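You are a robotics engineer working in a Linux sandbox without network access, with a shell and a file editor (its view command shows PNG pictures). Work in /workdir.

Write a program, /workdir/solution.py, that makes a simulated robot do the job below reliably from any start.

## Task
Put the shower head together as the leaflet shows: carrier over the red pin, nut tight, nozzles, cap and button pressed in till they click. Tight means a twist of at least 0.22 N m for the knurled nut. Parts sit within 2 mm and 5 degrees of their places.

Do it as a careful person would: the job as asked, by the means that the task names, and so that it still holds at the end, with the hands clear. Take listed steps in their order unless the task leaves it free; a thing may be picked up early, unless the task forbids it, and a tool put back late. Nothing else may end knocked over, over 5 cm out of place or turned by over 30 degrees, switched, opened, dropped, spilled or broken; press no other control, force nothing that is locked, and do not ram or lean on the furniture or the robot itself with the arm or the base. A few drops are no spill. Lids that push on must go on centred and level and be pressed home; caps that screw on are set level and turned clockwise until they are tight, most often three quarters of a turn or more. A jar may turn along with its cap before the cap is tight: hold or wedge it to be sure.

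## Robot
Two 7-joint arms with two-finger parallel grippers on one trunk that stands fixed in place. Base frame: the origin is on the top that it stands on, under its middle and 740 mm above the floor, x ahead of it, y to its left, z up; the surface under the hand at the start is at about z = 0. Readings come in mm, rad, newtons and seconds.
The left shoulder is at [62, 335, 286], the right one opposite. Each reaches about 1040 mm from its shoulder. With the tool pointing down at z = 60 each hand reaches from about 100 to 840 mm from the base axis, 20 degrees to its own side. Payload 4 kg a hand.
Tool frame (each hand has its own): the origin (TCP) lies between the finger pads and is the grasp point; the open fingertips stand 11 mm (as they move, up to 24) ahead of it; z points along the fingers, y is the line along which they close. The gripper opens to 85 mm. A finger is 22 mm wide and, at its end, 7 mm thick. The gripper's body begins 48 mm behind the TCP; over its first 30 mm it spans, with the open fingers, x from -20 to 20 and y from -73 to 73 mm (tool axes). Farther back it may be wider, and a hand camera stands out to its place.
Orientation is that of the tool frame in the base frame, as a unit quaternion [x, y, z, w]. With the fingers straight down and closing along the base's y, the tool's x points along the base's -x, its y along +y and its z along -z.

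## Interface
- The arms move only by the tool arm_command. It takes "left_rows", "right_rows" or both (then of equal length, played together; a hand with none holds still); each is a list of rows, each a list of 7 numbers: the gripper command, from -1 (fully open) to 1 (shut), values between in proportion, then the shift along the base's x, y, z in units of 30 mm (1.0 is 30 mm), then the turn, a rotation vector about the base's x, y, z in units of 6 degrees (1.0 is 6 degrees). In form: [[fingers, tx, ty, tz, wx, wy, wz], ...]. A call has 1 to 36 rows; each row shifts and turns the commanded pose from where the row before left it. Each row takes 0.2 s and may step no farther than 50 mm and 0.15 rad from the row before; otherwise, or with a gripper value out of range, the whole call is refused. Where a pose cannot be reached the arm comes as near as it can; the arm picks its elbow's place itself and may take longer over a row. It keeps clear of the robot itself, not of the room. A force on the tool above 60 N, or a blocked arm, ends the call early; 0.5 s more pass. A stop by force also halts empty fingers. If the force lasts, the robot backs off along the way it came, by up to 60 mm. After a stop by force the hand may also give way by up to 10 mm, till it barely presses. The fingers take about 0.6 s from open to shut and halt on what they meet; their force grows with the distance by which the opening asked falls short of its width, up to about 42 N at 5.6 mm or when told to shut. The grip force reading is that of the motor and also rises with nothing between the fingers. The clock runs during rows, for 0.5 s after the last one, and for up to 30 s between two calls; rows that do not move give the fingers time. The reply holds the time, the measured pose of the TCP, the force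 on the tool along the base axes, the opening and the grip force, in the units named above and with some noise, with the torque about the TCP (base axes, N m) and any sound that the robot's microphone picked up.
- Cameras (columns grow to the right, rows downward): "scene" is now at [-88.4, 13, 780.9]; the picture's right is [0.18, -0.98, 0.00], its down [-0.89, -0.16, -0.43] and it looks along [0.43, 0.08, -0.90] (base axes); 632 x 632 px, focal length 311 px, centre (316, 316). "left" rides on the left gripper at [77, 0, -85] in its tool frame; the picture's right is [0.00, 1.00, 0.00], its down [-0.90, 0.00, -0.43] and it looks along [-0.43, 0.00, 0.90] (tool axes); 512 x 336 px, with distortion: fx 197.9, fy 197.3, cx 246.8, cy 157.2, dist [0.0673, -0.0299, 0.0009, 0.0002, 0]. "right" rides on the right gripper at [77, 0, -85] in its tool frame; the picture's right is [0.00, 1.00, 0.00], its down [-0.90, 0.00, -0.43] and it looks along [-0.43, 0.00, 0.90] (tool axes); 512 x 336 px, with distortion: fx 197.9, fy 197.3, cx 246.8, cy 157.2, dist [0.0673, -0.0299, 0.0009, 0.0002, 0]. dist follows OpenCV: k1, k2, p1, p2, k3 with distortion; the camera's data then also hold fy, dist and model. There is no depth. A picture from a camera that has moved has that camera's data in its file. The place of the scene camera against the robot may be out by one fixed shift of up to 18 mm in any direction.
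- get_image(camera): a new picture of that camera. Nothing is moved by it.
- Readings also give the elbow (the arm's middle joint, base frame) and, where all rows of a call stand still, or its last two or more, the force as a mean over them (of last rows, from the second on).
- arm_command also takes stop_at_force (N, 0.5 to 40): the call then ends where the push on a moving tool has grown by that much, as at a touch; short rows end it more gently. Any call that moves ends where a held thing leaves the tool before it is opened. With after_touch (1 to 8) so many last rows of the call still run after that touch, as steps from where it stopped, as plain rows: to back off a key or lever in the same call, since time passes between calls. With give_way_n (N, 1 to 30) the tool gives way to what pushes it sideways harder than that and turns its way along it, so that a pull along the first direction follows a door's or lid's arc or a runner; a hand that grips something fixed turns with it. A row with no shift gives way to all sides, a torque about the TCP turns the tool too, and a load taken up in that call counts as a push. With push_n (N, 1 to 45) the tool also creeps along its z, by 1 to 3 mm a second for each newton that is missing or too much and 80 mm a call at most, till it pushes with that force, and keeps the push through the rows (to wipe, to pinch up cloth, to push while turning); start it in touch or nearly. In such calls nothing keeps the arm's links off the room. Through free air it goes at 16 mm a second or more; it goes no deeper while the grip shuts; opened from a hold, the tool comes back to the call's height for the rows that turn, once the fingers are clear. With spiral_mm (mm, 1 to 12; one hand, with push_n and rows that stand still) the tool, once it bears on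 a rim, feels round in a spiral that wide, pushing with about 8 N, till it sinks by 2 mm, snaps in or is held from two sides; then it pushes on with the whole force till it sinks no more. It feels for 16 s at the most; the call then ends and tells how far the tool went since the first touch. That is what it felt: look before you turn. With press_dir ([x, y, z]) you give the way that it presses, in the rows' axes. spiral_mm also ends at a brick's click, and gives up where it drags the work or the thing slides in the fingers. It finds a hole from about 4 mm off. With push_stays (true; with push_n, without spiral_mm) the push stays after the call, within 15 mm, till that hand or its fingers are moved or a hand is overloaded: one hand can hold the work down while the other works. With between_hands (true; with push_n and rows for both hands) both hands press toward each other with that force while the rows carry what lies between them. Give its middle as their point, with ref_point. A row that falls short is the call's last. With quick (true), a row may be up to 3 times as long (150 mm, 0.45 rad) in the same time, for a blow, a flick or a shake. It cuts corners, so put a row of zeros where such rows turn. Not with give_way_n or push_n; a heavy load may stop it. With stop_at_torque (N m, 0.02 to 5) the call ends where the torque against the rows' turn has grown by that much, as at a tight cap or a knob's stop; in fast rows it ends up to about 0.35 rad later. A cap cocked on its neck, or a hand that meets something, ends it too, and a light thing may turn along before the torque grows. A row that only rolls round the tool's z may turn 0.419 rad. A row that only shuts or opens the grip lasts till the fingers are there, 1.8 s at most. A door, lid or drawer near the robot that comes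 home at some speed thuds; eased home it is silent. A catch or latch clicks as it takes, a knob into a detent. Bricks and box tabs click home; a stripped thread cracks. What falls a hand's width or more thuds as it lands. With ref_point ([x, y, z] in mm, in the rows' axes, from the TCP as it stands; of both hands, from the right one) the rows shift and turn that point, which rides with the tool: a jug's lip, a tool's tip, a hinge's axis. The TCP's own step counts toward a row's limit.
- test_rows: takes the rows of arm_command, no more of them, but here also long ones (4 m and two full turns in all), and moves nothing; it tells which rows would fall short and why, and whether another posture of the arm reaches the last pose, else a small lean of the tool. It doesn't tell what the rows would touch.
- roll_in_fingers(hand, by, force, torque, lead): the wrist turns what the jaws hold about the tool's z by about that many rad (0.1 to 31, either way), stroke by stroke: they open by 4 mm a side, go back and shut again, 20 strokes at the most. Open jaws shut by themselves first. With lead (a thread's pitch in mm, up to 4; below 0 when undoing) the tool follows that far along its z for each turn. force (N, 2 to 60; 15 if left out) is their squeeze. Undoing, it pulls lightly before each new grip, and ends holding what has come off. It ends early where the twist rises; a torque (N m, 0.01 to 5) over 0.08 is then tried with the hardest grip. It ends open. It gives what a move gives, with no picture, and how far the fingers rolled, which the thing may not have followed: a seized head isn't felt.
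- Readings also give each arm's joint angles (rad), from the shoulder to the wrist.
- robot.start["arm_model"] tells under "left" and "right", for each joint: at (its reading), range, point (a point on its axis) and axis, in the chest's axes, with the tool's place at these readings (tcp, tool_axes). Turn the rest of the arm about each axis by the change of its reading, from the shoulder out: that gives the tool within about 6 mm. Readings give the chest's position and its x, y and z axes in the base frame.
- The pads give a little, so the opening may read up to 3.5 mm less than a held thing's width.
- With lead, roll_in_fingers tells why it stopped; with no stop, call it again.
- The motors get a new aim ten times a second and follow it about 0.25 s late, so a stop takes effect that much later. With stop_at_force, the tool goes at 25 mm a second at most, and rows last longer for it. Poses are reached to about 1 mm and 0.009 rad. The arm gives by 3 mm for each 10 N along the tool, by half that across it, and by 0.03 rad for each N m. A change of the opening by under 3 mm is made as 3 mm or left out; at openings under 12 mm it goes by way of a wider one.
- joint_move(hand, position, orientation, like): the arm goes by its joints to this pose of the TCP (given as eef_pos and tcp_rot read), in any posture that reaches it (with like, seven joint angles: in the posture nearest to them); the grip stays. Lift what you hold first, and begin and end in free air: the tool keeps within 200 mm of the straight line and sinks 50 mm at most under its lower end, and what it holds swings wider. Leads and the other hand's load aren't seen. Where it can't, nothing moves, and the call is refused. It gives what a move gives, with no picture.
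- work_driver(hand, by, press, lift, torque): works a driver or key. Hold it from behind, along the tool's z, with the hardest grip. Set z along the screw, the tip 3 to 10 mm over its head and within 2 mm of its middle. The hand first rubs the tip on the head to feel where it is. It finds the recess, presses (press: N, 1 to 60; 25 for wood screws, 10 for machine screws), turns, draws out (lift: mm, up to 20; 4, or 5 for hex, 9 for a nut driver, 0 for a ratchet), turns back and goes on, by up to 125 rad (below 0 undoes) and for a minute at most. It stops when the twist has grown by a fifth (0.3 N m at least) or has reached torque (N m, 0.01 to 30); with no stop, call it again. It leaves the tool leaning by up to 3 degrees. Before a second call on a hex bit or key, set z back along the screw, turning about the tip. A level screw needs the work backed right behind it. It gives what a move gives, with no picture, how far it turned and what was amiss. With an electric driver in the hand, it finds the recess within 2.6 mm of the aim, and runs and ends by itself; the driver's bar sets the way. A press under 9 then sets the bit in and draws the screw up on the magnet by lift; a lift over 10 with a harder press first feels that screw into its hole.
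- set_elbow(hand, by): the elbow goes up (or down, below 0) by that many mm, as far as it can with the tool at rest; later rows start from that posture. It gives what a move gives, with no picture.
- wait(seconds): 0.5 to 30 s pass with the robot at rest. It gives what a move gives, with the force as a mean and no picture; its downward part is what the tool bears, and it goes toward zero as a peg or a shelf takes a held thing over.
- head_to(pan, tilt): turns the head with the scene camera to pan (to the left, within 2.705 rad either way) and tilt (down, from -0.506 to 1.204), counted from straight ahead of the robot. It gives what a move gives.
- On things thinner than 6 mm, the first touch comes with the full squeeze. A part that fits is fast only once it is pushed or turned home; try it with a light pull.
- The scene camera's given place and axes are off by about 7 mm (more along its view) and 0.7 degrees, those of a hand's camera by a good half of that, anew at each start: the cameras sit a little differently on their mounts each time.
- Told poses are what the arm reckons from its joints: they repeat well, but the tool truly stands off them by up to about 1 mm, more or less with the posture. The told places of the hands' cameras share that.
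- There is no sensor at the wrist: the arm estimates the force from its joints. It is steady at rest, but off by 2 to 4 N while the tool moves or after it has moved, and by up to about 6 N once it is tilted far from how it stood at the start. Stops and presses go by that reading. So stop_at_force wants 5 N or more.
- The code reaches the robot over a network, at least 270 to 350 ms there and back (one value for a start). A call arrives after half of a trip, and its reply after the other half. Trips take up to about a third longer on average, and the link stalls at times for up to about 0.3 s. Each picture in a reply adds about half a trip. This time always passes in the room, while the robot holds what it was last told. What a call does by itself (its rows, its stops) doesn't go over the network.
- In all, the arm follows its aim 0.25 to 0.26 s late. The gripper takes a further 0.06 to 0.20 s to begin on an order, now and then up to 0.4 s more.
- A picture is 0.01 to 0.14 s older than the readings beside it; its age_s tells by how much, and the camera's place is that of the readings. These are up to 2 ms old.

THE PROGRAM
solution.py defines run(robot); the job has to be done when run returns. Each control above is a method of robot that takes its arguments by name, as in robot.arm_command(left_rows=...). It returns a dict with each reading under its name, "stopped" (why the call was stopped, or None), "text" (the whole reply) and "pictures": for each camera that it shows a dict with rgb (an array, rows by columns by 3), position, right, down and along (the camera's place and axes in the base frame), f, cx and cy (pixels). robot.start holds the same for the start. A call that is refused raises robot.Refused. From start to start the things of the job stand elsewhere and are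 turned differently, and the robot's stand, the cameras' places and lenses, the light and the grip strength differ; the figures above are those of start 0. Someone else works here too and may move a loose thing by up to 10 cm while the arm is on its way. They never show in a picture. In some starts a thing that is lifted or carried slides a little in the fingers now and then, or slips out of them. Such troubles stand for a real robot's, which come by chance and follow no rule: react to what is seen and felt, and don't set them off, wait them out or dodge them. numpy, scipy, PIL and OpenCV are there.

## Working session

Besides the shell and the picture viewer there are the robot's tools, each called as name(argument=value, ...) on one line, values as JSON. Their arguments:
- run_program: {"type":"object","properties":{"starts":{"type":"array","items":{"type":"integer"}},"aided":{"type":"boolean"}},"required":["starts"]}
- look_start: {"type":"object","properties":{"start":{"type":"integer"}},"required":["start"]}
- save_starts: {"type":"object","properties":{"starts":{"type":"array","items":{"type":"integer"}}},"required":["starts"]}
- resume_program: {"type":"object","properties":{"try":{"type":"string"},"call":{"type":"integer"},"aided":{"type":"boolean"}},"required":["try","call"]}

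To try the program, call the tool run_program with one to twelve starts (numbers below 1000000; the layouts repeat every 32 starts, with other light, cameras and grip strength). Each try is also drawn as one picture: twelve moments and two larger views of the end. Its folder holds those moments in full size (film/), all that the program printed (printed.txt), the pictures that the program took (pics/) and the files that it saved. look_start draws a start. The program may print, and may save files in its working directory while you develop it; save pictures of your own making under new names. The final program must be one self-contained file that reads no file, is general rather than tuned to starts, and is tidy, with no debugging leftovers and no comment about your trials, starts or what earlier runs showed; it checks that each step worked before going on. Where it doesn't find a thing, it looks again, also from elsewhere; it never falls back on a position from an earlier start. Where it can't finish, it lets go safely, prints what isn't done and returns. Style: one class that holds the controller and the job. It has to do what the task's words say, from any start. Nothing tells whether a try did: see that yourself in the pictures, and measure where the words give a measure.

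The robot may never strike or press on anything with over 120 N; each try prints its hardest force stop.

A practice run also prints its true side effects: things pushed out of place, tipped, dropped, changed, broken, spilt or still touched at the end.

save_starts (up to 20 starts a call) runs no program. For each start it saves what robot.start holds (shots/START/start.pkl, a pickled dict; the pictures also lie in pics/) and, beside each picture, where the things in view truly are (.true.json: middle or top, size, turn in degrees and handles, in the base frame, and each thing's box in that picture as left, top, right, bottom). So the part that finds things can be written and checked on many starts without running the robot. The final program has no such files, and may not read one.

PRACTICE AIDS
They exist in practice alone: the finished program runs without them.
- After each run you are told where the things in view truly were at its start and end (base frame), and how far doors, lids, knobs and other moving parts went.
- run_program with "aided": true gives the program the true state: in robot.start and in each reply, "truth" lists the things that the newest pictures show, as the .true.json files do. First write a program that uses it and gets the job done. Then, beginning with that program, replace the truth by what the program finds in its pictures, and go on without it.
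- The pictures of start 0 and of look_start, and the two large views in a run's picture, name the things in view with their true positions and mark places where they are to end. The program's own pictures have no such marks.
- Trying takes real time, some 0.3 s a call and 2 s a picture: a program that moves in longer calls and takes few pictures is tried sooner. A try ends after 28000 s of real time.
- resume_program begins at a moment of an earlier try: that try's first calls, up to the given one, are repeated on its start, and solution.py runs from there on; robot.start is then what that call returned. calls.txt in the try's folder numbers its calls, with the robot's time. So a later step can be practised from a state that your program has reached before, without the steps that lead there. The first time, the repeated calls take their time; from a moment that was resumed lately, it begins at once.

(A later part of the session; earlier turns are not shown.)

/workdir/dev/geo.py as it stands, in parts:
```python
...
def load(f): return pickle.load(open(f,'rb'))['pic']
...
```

run_program(starts=[312,313,314,315,316,317,318,319,320,321])

```text
start 312: the program ran to its end; ended at 837 s after 381 calls; force stops 0; side effects: none; picture: runs/056_start312/film.png
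truly, at the start (base frame, mm): water filter middle [375.0, -99.0, 10.0], turned -139.0 degrees; sealing ring middle [413.0, 134.0, 15.0], turned -114.0 degrees; nozzle carrier middle [234.0, 207.0, 11.0], turned -85.0 degrees; spray face middle [339.0, 381.0, 14.0], turned 88.0 degrees; rain nozzle middle [369.0, -260.0, 9.0], turned 15.0 degrees; jet nozzle middle [477.0, -123.0, 9.0], turned 52.0 degrees; rain nozzle middle [430.0, -127.0, 9.0], turned -130.0 degrees; jet nozzle middle [395.0, 17.0, 9.0], turned -125.0 degrees; rain nozzle middle [490.0, 22.0, 9.0], turned 85.0 degrees; jet nozzle middle [211.0, -203.0, 9.0], turned -95.0 degrees; knurled nut middle [453.0, -203.0, 6.0], turned -108.0 degrees; trim cap middle [236.0, -247.0, 7.0], turned 89.0 degrees; mode button middle [252.0, -178.0, 8.0], turned 128.0 degrees; leaflet middle [638.0, -148.0, 133.0], turned -88.0 degrees; ring rest middle [413.0, 134.0, 6.0], turned -114.0 degrees
truly, at the end (base frame, mm): spray face middle [265.0, -50.0, 54.0], turned 30.0 degrees; rain nozzle middle [266.0, -90.0, 58.0], turned 135.0 degrees; jet nozzle middle [301.0, -70.0, 58.0], turned -8.0 degrees; rain nozzle middle [300.0, -30.0, 58.0], turned -39.0 degrees; jet nozzle middle [231.0, -70.0, 58.0], turned -124.0 degrees; rain nozzle middle [231.0, -30.0, 58.0], turned 100.0 degrees; jet nozzle middle [266.0, -10.0, 58.0], turned -80.0 degrees; knurled nut middle [265.0, -50.0, 74.0], turned -144.0 degrees; trim cap middle [265.0, -50.0, 81.0], turned 104.0 degrees; mode button middle [383.0, -50.0, 40.0], turned 144.0 degrees
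limiter: it slipped out of the fingers
The shower head is put together.

start 313: the program ran to its end; ended at 717 s after 347 calls; force stops 0; side effects: none; picture: runs/056_start313/film.png
truly, at the start (base frame, mm): water filter middle [430.0, -1.0, 10.0], turned 90.0 degrees; flow limiter middle [688.0, -189.0, 7.0], turned 71.0 degrees; sealing ring middle [768.0, -54.0, 15.0], turned -177.0 degrees; nozzle carrier middle [762.0, 166.0, 11.0], turned -139.0 degrees; spray face middle [963.0, 75.0, 14.0], turned 121.0 degrees; rain nozzle middle [525.0, 169.0, 9.0], turned 61.0 degrees; jet nozzle middle [392.0, 67.0, 9.0], turned 126.0 degrees; rain nozzle middle [389.0, 141.0, 9.0], turned 41.0 degrees; jet nozzle middle [617.0, 147.0, 9.0], turned 164.0 degrees; rain nozzle middle [435.0, -55.0, 9.0], turned -96.0 degrees; jet nozzle middle [375.0, 1.0, 9.0], turned -15.0 degrees; knurled nut middle [524.0, -144.0, 6.0], turned 26.0 degrees; trim cap middle [412.0, -147.0, 7.0], turned 128.0 degrees; mode button middle [488.0, 94.0, 8.0], turned 113.0 degrees; leaflet middle [513.0, -342.0, 133.0], turned 174.0 degrees
truly, at the end (base frame, mm): spray face middle [600.0, 34.0, 54.0], turned 60.0 degrees; rain nozzle middle [619.0, 0.0, 58.0], turned 151.0 degrees; jet nozzle middle [579.0, 69.0, 58.0], turned -114.0 degrees; rain nozzle middle [559.0, 35.0, 58.0], turned -18.0 degrees; jet nozzle middle [639.0, 35.0, 58.0], turned 166.0 degrees; rain nozzle middle [619.0, 69.0, 58.0], turned -155.0 degrees; jet nozzle middle [579.0, 0.0, 58.0], turned -75.0 degrees; knurled nut middle [600.0, 35.0, 74.0], turned 16.0 degrees; trim cap middle [600.0, 35.0, 81.0], turned 143.0 degrees; mode button middle [600.0, -83.0, 40.0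], turned 82.0 degrees
The shower head is put together.

start 314: the program ran to its end; ended at 793 s after 388 calls; force stops 0; side effects: none; picture: runs/056_start314/film.png
truly, at the start (base frame, mm): water filter middle [178.0, -298.0, 10.0], turned -111.0 degrees; flow limiter middle [293.0, -322.0, 7.0], turned -175.0 degrees; sealing ring middle [398.0, 289.0, 15.0], turned -91.0 degrees; nozzle carrier middle [217.0, 270.0, 11.0], turned -51.0 degrees; spray face middle [431.0, 459.0, 14.0], turned -171.0 degrees; rain nozzle middle [276.0, -27.0, 9.0], turned -38.0 degrees; jet nozzle middle [314.0, -112.0, 9.0], turned -44.0 degrees; jet nozzle middle [382.0, -12.0, 9.0], turned 144.0 degrees; rain nozzle middle [380.0, -138.0, 9.0], turned -92.0 degrees; jet nozzle middle [153.0, -31.0, 9.0], turned 4.0 degrees; knurled nut middle [132.0, -217.0, 6.0], turned 32.0 degrees; trim cap middle [377.0, -93.0, 7.0], turned -179.0 degrees; mode button middle [244.0, -183.0, 8.0], turned 116.0 degrees; leaflet middle [575.0, -4.0, 133.0], turned -90.0 degrees; ring rest middle [398.0, 289.0, 6.0], turned -91.0 degrees
truly, at the end (base frame, mm): spray face middle [265.0, 100.0, 54.0], turned 150.0 degrees; rain nozzle middle [300.0, 121.0, 58.0], turned 21.0 degrees; jet nozzle middle [300.0, 81.0, 58.0], turned -105.0 degrees; rain nozzle middle [266.0, 60.0, 58.0], turned -98.0 degrees; jet nozzle middle [265.0, 140.0, 58.0], turned 143.0 degrees; rain nozzle middle [231.0, 120.0, 58.0], turned -107.0 degrees; jet nozzle middle [231.0, 80.0, 58.0], turned 46.0 degrees; knurled nut middle [265.0, 100.0, 74.0], turned 154.0 degrees; trim cap middle [265.0, 100.0, 82.0], turned -167.0 degrees; mode button middle [383.0, 100.0, 40.0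], turned 131.0 degrees
limiter: the fingers did not get the limiter
limiter: the limiter is not where it was seen
The shower head is put together.

start 315: the program ran to its end; ended at 711 s after 343 calls; force stops 0; side effects: none; picture: runs/056_start315/film.png
truly, at the start (base frame, mm): water filter middle [205.0, -113.0, 10.0], turned -136.0 degrees; flow limiter middle [290.0, -461.0, 7.0], turned 118.0 degrees; sealing ring middle [409.0, 204.0, 15.0], turned -91.0 degrees; nozzle carrier middle [233.0, 208.0, 11.0], turned -37.0 degrees; spray face middle [229.0, 400.0, 14.0], turned -169.0 degrees; rain nozzle middle [103.0, -116.0, 9.0], turned 133.0 degrees; jet nozzle middle [404.0, -168.0, 9.0], turned -170.0 degrees; rain nozzle middle [160.0, -35.0, 9.0], turned -180.0 degrees; jet nozzle middle [348.0, -209.0, 9.0], turned -21.0 degrees; rain nozzle middle [197.0, -267.0, 9.0], turned 84.0 degrees; jet nozzle middle [381.0, -111.0, 9.0], turned -53.0 degrees; knurled nut middle [302.0, -273.0, 6.0], turned -134.0 degrees; trim cap middle [174.0, -352.0, 7.0], turned 52.0 degrees; mode button middle [475.0, -53.0, 8.0], turned 133.0 degrees; leaflet middle [682.0, 34.0, 133.0], turned -97.0 degrees; ring rest middle [409.0, 204.0, 6.0], turned -91.0 degrees
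truly, at the end (base frame, mm): nozzle carrier middle [315.0, 0.0, 57.0], turned -90.0 degrees; spray face middle [315.0, 0.0, 54.0], turned 150.0 degrees; rain nozzle middle [280.0, 19.0, 58.0], turned 133.0 degrees; jet nozzle middle [280.0, -21.0, 58.0], turned 130.0 degrees; rain nozzle middle [349.0, 20.0, 58.0], turned -134.0 degrees; jet nozzle middle [350.0, -20.0, 58.0], turned -83.0 degrees; rain nozzle middle [315.0, -40.0, 58.0], turned 159.0 degrees; jet nozzle middle [315.0, 40.0, 58.0], turned 21.0 degrees; knurled nut middle [315.0, 0.0, 74.0], turned -174.0 degrees; trim cap middle [315.0, 0.0, 82.0], turned 81.0 degrees; mode button middle [433.0, 0.0, 40.0], turned 179.0 degrees
The shower head is put together.

start 316: the program ran to its end; ended at 737 s after 360 calls; force stops 0; side effects: none; picture: runs/056_start316/film.png
truly, at the start (base frame, mm): water filter middle [512.0, -92.0, 10.0], turned 125.0 degrees; flow limiter middle [586.0, 159.0, 7.0], turned -155.0 degrees; sealing ring middle [798.0, -86.0, 15.0], turned 175.0 degrees; nozzle carrier middle [762.0, 88.0, 11.0], turned -13.0 degrees; spray face middle [950.0, 148.0, 14.0], turned -86.0 degrees; rain nozzle middle [320.0, 125.0, 9.0], turned -62.0 degrees; jet nozzle middle [462.0, 42.0, 9.0], turned 138.0 degrees; rain nozzle middle [455.0, 99.0, 9.0], turned -93.0 degrees; jet nozzle middle [654.0, 167.0, 9.0], turned 17.0 degrees; rain nozzle middle [207.0, -42.0, 9.0], turned 65.0 degrees; jet nozzle middle [414.0, 125.0, 9.0], turned -127.0 degrees; knurled nut middle [317.0, -87.0, 6.0], turned -86.0 degrees; trim cap middle [320.0, 224.0, 7.0], turned 173.0 degrees; mode button middle [663.0, -114.0, 8.0], turned 178.0 degrees; leaflet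 middle [630.0, -314.0, 133.0], turned -177.0 degrees
truly, at the end (base frame, mm): spray face middle [600.0, 35.0, 54.0], turned -60.0 degrees; rain nozzle middle [620.0, 69.0, 58.0], turned -122.0 degrees; jet nozzle middle [640.0, 34.0, 58.0], turned 139.0 degrees; rain nozzle middle [620.0, 0.0, 58.0], turned -33.0 degrees; jet nozzle middle [580.0, 69.0, 58.0], turned 137.0 degrees; rain nozzle middle [560.0, 34.0, 58.0], turned 6.0 degrees; jet nozzle middle [580.0, 0.0, 58.0], turned 173.0 degrees; knurled nut middle [600.0, 35.0, 74.0], turned -146.0 degrees; trim cap middle [600.0, 35.0, 81.0], turned -172.0 degrees; mode button middle [600.0, -83.0, 40.0], turned -165.0 degrees
limiter: the fingers did not get the limiter
The shower head is put together.

start 317: the program ran to its end; ended at 725 s after 347 calls; force stops 0; side effects: none; picture: runs/056_start317/film.png
truly, at the start (base frame, mm): water filter middle [582.0, -115.0, 10.0], turned 119.0 degrees; flow limiter middle [155.0, -45.0, 7.0], turned -82.0 degrees; sealing ring middle [454.0, 246.0, 15.0], turned -74.0 degrees; nozzle carrier middle [135.0, 159.0, 11.0], turned 94.0 degrees; spray face middle [268.0, 406.0, 14.0], turned -106.0 degrees; rain nozzle middle [439.0, -330.0, 9.0], turned 94.0 degrees; jet nozzle middle [522.0, -35.0, 9.0], turned 124.0 degrees; rain nozzle middle [442.0, -145.0, 9.0], turned -36.0 degrees; jet nozzle middle [274.0, -108.0, 9.0], turned -19.0 degrees; rain nozzle middle [527.0, 114.0, 9.0], turned -91.0 degrees; jet nozzle middle [306.0, -154.0, 9.0], turned -67.0 degrees; knurled nut middle [182.0, -181.0, 6.0], turned 131.0 degrees; trim cap middle [218.0, -288.0, 7.0], turned 87.0 degrees; mode button middle [330.0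, -69.0, 8.0], turned 154.0 degrees; ring rest middle [454.0, 246.0, 6.0], turned -74.0 degrees; leaflet middle [691.0, 157.0, 133.0], turned -93.0 degrees
truly, at the end (base frame, mm): nozzle carrier middle [315.0, 51.0, 57.0], turned -90.0 degrees; spray face middle [315.0, 50.0, 54.0], turned 150.0 degrees; rain nozzle middle [315.0, 11.0, 58.0], turned 34.0 degrees; jet nozzle middle [350.0, 31.0, 58.0], turned 49.0 degrees; rain nozzle middle [281.0, 71.0, 58.0], turned -95.0 degrees; jet nozzle middle [281.0, 31.0, 58.0], turned 122.0 degrees; rain nozzle middle [350.0, 71.0, 58.0], turned -61.0 degrees; jet nozzle middle [315.0, 91.0, 58.0], turned -66.0 degrees; knurled nut middle [315.0, 50.0, 74.0], turned 166.0 degrees; trim cap middle [315.0, 50.0, 81.0], turned 118.0 degrees; mode button middle [433.0, 50.0, 41.0], turned -176.0 degrees
The shower head is put together.

start 318: the program ran to its end; ended at 826 s after 401 calls; force stops 0; side effects: none; picture: runs/056_start318/film.png
truly, at the start (base frame, mm): water filter middle [479.0, 87.0, 10.0], turned 58.0 degrees; flow limiter middle [355.0, -227.0, 7.0], turned -128.0 degrees; sealing ring middle [447.0, 205.0, 15.0], turned -95.0 degrees; nozzle carrier middle [217.0, 210.0, 11.0], turned -86.0 degrees; spray face middle [355.0, 380.0, 14.0], turned 101.0 degrees; rain nozzle middle [239.0, -168.0, 9.0], turned 110.0 degrees; jet nozzle middle [175.0, -243.0, 9.0], turned 44.0 degrees; rain nozzle middle [453.0, -76.0, 9.0], turned -89.0 degrees; jet nozzle middle [245.0, -118.0, 9.0], turned -34.0 degrees; rain nozzle middle [302.0, -212.0, 9.0], turned -145.0 degrees; jet nozzle middle [155.0, 74.0, 9.0], turned -55.0 degrees; knurled nut middle [354.0, -153.0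, 6.0], turned -115.0 degrees; trim cap middle [420.0, -166.0, 7.0], turned -77.0 degrees; mode button middle [173.0, -184.0, 8.0], turned -178.0 degrees; leaflet middle [656.0, 18.0, 133.0], turned -91.0 degrees; ring rest middle [447.0, 205.0, 6.0], turned -95.0 degrees
truly, at the end (base frame, mm): spray face middle [315.0, 49.0, 54.0], turned 30.0 degrees; rain nozzle middle [350.0, 69.0, 58.0], turned 128.0 degrees; rain nozzle middle [281.0, 70.0, 58.0], turned -149.0 degrees; jet nozzle middle [316.0, 89.0, 58.0], turned -34.0 degrees; rain nozzle middle [315.0, 9.0, 58.0], turned -25.0 degrees; jet nozzle middle [280.0, 30.0, 58.0], turned -116.0 degrees; knurled nut middle [315.0, 50.0, 74.0], turned -110.0 degrees; trim cap middle [315.0, 50.0, 82.0], turned -62.0 degrees; mode button middle [433.0, 50.0, 40.0], turned -163.0 degrees
filter: the filter is not where it was seen
The shower head is put together.

start 319: the program ran to its end; ended at 699 s after 338 calls; force stops 0; side effects: none; picture: runs/056_start319/film.png
truly, at the start (base frame, mm): water filter middle [194.0, -123.0, 10.0], turned -14.0 degrees; flow limiter middle [351.0, -253.0, 7.0], turned 127.0 degrees; sealing ring middle [444.0, 158.0, 15.0], turned -85.0 degrees; nozzle carrier middle [238.0, 136.0, 11.0], turned -58.0 degrees; spray face middle [358.0, 394.0, 14.0], turned 97.0 degrees; rain nozzle middle [91.0, -129.0, 9.0], turned 124.0 degrees; jet nozzle middle [425.0, -290.0, 9.0], turned 169.0 degrees; rain nozzle middle [274.0, -286.0, 9.0], turned 131.0 degrees; jet nozzle middle [189.0, -214.0, 9.0], turned -154.0 degrees; rain nozzle middle [141.0, -303.0, 9.0], turned -135.0 degrees; jet nozzle middle [300.0, -532.0, 9.0], turned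 10.0 degrees; knurled nut middle [492.0, -481.0, 6.0], turned -121.0 degrees; trim cap middle [489.0, -138.0, 7.0], turned 79.0 degrees; mode button middle [399.0, -208.0, 8.0], turned 7.0 degrees; leaflet middle [658.0, -113.0, 133.0], turned -85.0 degrees; ring rest middle [444.0, 158.0, 6.0], turned -85.0 degrees
truly, at the end (base frame, mm): nozzle carrier middle [315.0, -50.0, 57.0], turned -90.0 degrees; spray face middle [314.0, -50.0, 54.0], turned 30.0 degrees; rain nozzle middle [350.0, -30.0, 58.0], turned -177.0 degrees; jet nozzle middle [315.0, -10.0, 58.0], turned 169.0 degrees; rain nozzle middle [281.0, -30.0, 58.0], turned 71.0 degrees; jet nozzle middle [280.0, -70.0, 58.0], turned -139.0 degrees; rain nozzle middle [315.0, -90.0, 58.0], turned -81.0 degrees; jet nozzle middle [350.0, -70.0, 58.0], turned 116.0 degrees; knurled nut middle [315.0, -50.0, 74.0], turned -75.0 degrees; trim cap middle [315.0, -50.0, 81.0], turned -145.0 degrees; mode button middle [433.0, -50.0, 41.0], turned -7.0 degrees
The shower head is put together.

start 320: the program ran to its end; ended at 687 s after 326 calls; force stops 0; side effects: none; picture: runs/056_start320/film.png
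truly, at the start (base frame, mm): water filter middle [384.0, -270.0, 10.0], turned -49.0 degrees; flow limiter middle [270.0, -103.0, 7.0], turned 26.0 degrees; sealing ring middle [440.0, 237.0, 15.0], turned -98.0 degrees; nozzle carrier middle [249.0, 245.0, 11.0], turned -66.0 degrees; spray face middle [470.0, 471.0, 14.0], turned 128.0 degrees; rain nozzle middle [243.0, -210.0, 9.0], turned -140.0 degrees; jet nozzle middle [319.0, -226.0, 9.0], turned -35.0 degrees; rain nozzle middle [173.0, -164.0, 9.0], turned -17.0 degrees; jet nozzle middle [440.0, -53.0, 9.0], turned 141.0 degrees; rain nozzle middle [144.0, -272.0, 9.0], turned -161.0 degrees; jet nozzle middle [263.0, -314.0, 9.0], turned -26.0 degrees; knurled nut middle [323.0, -137.0, 6.0], turned -74.0 degrees; trim cap middle [499.0, -74.0, 7.0], turned 164.0 degrees; mode button middle [149.0, 92.0, 8.0], turned 76.0 degrees; ring rest middle [440.0, 237.0, 6.0], turned -98.0 degrees; leaflet middle [674.0, -58.0, 133.0], turned -82.0 degrees
truly, at the end (base frame, mm): spray face middle [315.0, 50.0, 54.0], turned 30.0 degrees; rain nozzle middle [280.0, 70.0, 58.0], turned 161.0 degrees; jet nozzle middle [281.0, 30.0, 58.0], turned -93.0 degrees; rain nozzle middle [350.0, 71.0, 58.0], turned -2.0 degrees; jet nozzle middle [315.0, 90.0, 58.0], turned 144.0 degrees; rain nozzle middle [316.0, 10.0, 58.0], turned -85.0 degrees; jet nozzle middle [350.0, 31.0, 58.0], turned -88.0 degrees; knurled nut middle [315.0, 50.0, 74.0], turned -61.0 degrees; trim cap middle [315.0, 50.0, 82.0], turned 179.0 degrees; mode button middle [433.0, 50.0, 41.0], turned 44.0 degrees
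The shower head is put together.

start 321: the program ran to its end; ended at 734 s after 350 calls; force stops 0; side effects: none; picture: runs/056_start321/film.png
truly, at the start (base frame, mm): water filter middle [673.0, -169.0, 10.0], turned 170.0 degrees; flow limiter middle [659.0, 194.0, 7.0], turned -99.0 degrees; sealing ring middle [782.0, -100.0, 15.0], turned -175.0 degrees; nozzle carrier middle [767.0, 160.0, 11.0], turned -108.0 degrees; spray face middle [966.0, -90.0, 14.0], turned 75.0 degrees; rain nozzle middle [346.0, -55.0, 9.0], turned -72.0 degrees; jet nozzle middle [421.0, 50.0, 9.0], turned -123.0 degrees; rain nozzle middle [462.0, 52.0, 9.0], turned 6.0 degrees; jet nozzle middle [165.0, -71.0, 9.0], turned -136.0 degrees; rain nozzle middle [558.0, 153.0, 9.0], turned -33.0 degrees; jet nozzle middle [438.0, -134.0, 9.0], turned -135.0 degrees; knurled nut middle [470.0, -14.0, 6.0], turned -12.0 degrees; trim cap middle [492.0, -94.0, 7.0], turned -131.0 degrees; mode button middle [653.0, -129.0, 8.0], turned -93.0 degrees; leaflet middle [583.0, -323.0, 133.0], turned 176.0 degrees
truly, at the end (base frame, mm): spray face middle [599.0, 35.0, 54.0], turned 60.0 degrees; rain nozzle middle [620.0, 70.0, 58.0], turned -132.0 degrees; jet nozzle middle [640.0, 35.0, 58.0], turned -123.0 degrees; rain nozzle middle [620.0, 0.0, 58.0], turned 65.0 degrees; jet nozzle middle [580.0, 1.0, 58.0], turned 163.0 degrees; rain nozzle middle [560.0, 35.0, 58.0], turned -63.0 degrees; jet nozzle middle [580.0, 70.0, 58.0], turned -16.0 degrees; knurled nut middle [600.0, 35.0, 74.0], turned 9.0 degrees; trim cap middle [600.0, 35.0, 81.0], turned -132.0 degrees; mode button middle [600.0, -83.0, 40.0], turned -63.0 degrees
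The shower head is put together.
```

```bash
cd /workdir && cat > dev/v_final.py <<'EOF'
import glob, json, sys, cv2, numpy as np
BODY = {300:(500,-35),301:(315,50),302:(315,150),303:(600,35),304:(265,0),305:(600,35),306:(600,35),307:(315,50),308:(600,35),309:(600,35),310:(315,-50),311:(265,100),
        312:(265,-50),313:(600,35),314:(265,100),315:(315,0),316:(600,35),317:(315,50),318:(315,50),319:(315,-50),320:(315,50),321:(600,35)}
BODY.update(eval(sys.argv[3]) if len(sys.argv) > 3 else {})
def tile(png, c, tag):
    j = json.load(open(png[:-3] + 'json')); im = cv2.imread(png)
    R = np.array([j['right'], j['down'], j['along']]); p = R @ (np.array([*c, 50.]) - j['position'])
    u, v = j['cx'] + j['f'] * p[0] / p[2], j['cy'] + j['f'] * p[1] / p[2]; h = 85 * j['f'] / p[2]
    M = np.array([[200 / (2 * h), 0, -(u - h) * 200 / (2 * h)], [0, 200 / (2 * h), -(v - h) * 200 / (2 * h)]])
    t = cv2.warpAffine(im, M, (200, 200), flags=cv2.INTER_CUBIC); cv2.putText(t, tag, (3, 14), 0, 0.45, (0, 255, 255), 1); return t
def over(png, c):
    j = json.load(open(png[:-3] + 'json')); return np.linalg.norm(np.array(j['position'][:2]) - c) < 150 and 205 < j['position'][2] < 235
def red(t): f = t.astype(float); return np.mean((f[..., 2] > 1.7 * f[..., 1]) & (f[..., 2] > 1.7 * f[..., 0]))
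def white(t): f = t[50:150, 50:150].astype(float); return np.mean((f.min(2) > 150))
tiles = []
for s in eval(sys.argv[1]):
    d = sorted(glob.glob(f'/workdir/runs/*_start{s}'))[-1]; c = BODY[s]
    pics = [p for p in sorted(glob.glob(d + '/pics/*.png')) if 'scene' not in p and int(p.split('/')[-1][:3]) > 32 and over(p, c)]
    calls = {int(l.split()[0]): l.split()[-1] for l in open(d + '/calls.txt')}
    num = lambda p: int(p.split('/')[-1][:3]); first_roll = min(n for n, k in calls.items() if k == 'roll_in_fingers')
    T = [(p, tile(p, c, f'{s} c{num(p)}')) for p in pics]
    rings = [t for p, t in T if red(t) > 0.02]
    tiles += [rings[-1] if rings else T[0][1], [t for p, t in T if num(p) < first_roll][-1], T[-1][1]]
while len(tiles) % 9: tiles.append(np.zeros_like(tiles[0]))
cv2.imwrite(sys.argv[2], np.vstack([np.hstack(tiles[i:i + 9]) for i in range(0, len(tiles), 9)]))
EOF
python3 dev/v_final.py "range(300,312)" dev/ends55.png && python3 dev/v_final.py "range(312,322)" dev/ends56.png
```

```text
(no output)
```

View /workdir/dev/ends55.png

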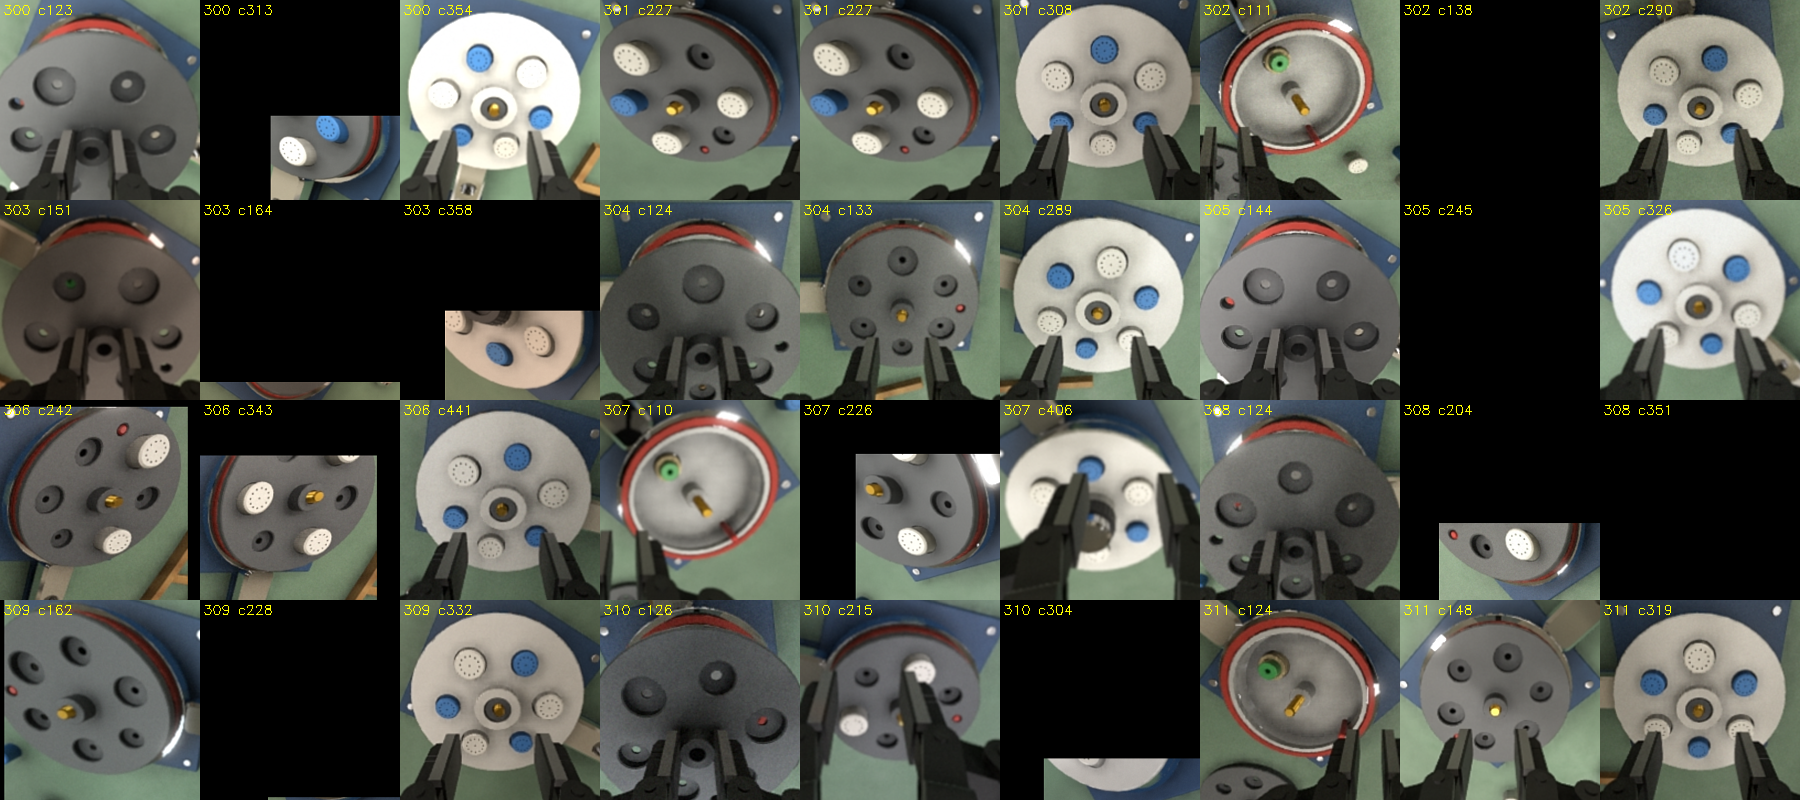

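View /workdir/dev/ends56.png

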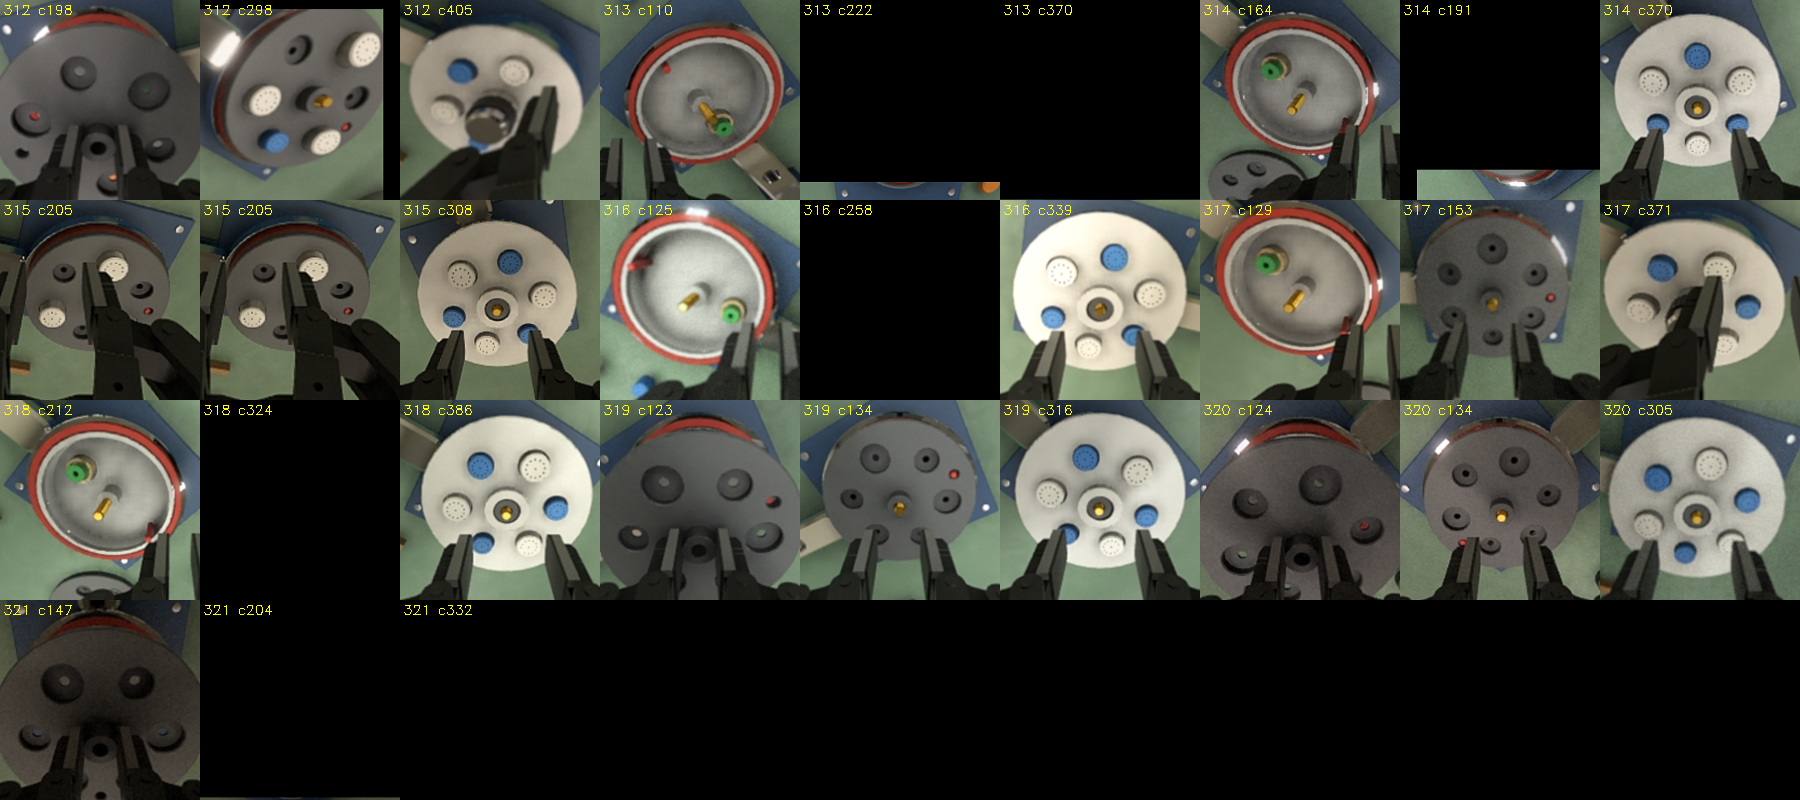

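```bash
cd /workdir && python3 - <<'EOF'
s = open('dev/v_final.py').read()
a = s.index("    calls = {int"); b = s.index("while len(tiles)")
s = s[:a] + '''    num = lambda p: int(p.split('/')[-1][:3])
    def aim(p):
        j = json.load(open(p[:-3] + 'json')); q = np.array([j['right'], j['down'], j['along']]) @ (np.array([*c, 50.]) - j['position']); return q
    T = [(p, tile(p, c, f'{s} p{num(p)}')) for p in pics if abs(aim(p)[0]) < 75 and abs(aim(p)[1]) < 65]
    ring = max(T, key=lambda x: red(x[1]))
    centred = [x for x in T if abs(aim(x[0])[0]) < 6 and abs(aim(x[0])[1] - aim(T[0][0])[1]) < 45 and num(x[0]) > num(ring[0])]
    def brass(t): f = t[85:125, 80:120].astype(float); return np.mean((f[..., 2] > 1.9 * f[..., 0]) & (f[..., 1] > 1.4 * f[..., 0]) & (f[..., 2] > 90))
    stud = [x for x in centred if brass(x[1]) > 0.008] or centred
    tiles += [ring[1], stud[0][1], stud[-1][1]]
''' + s[b:]
open('dev/v_final.py', 'w').write(s)
EOF
python3 dev/v_final.py "range(300,312)" dev/ends55.png && python3 dev/v_final.py "range(312,322)" dev/ends56.png
```

```text
(no output)
```

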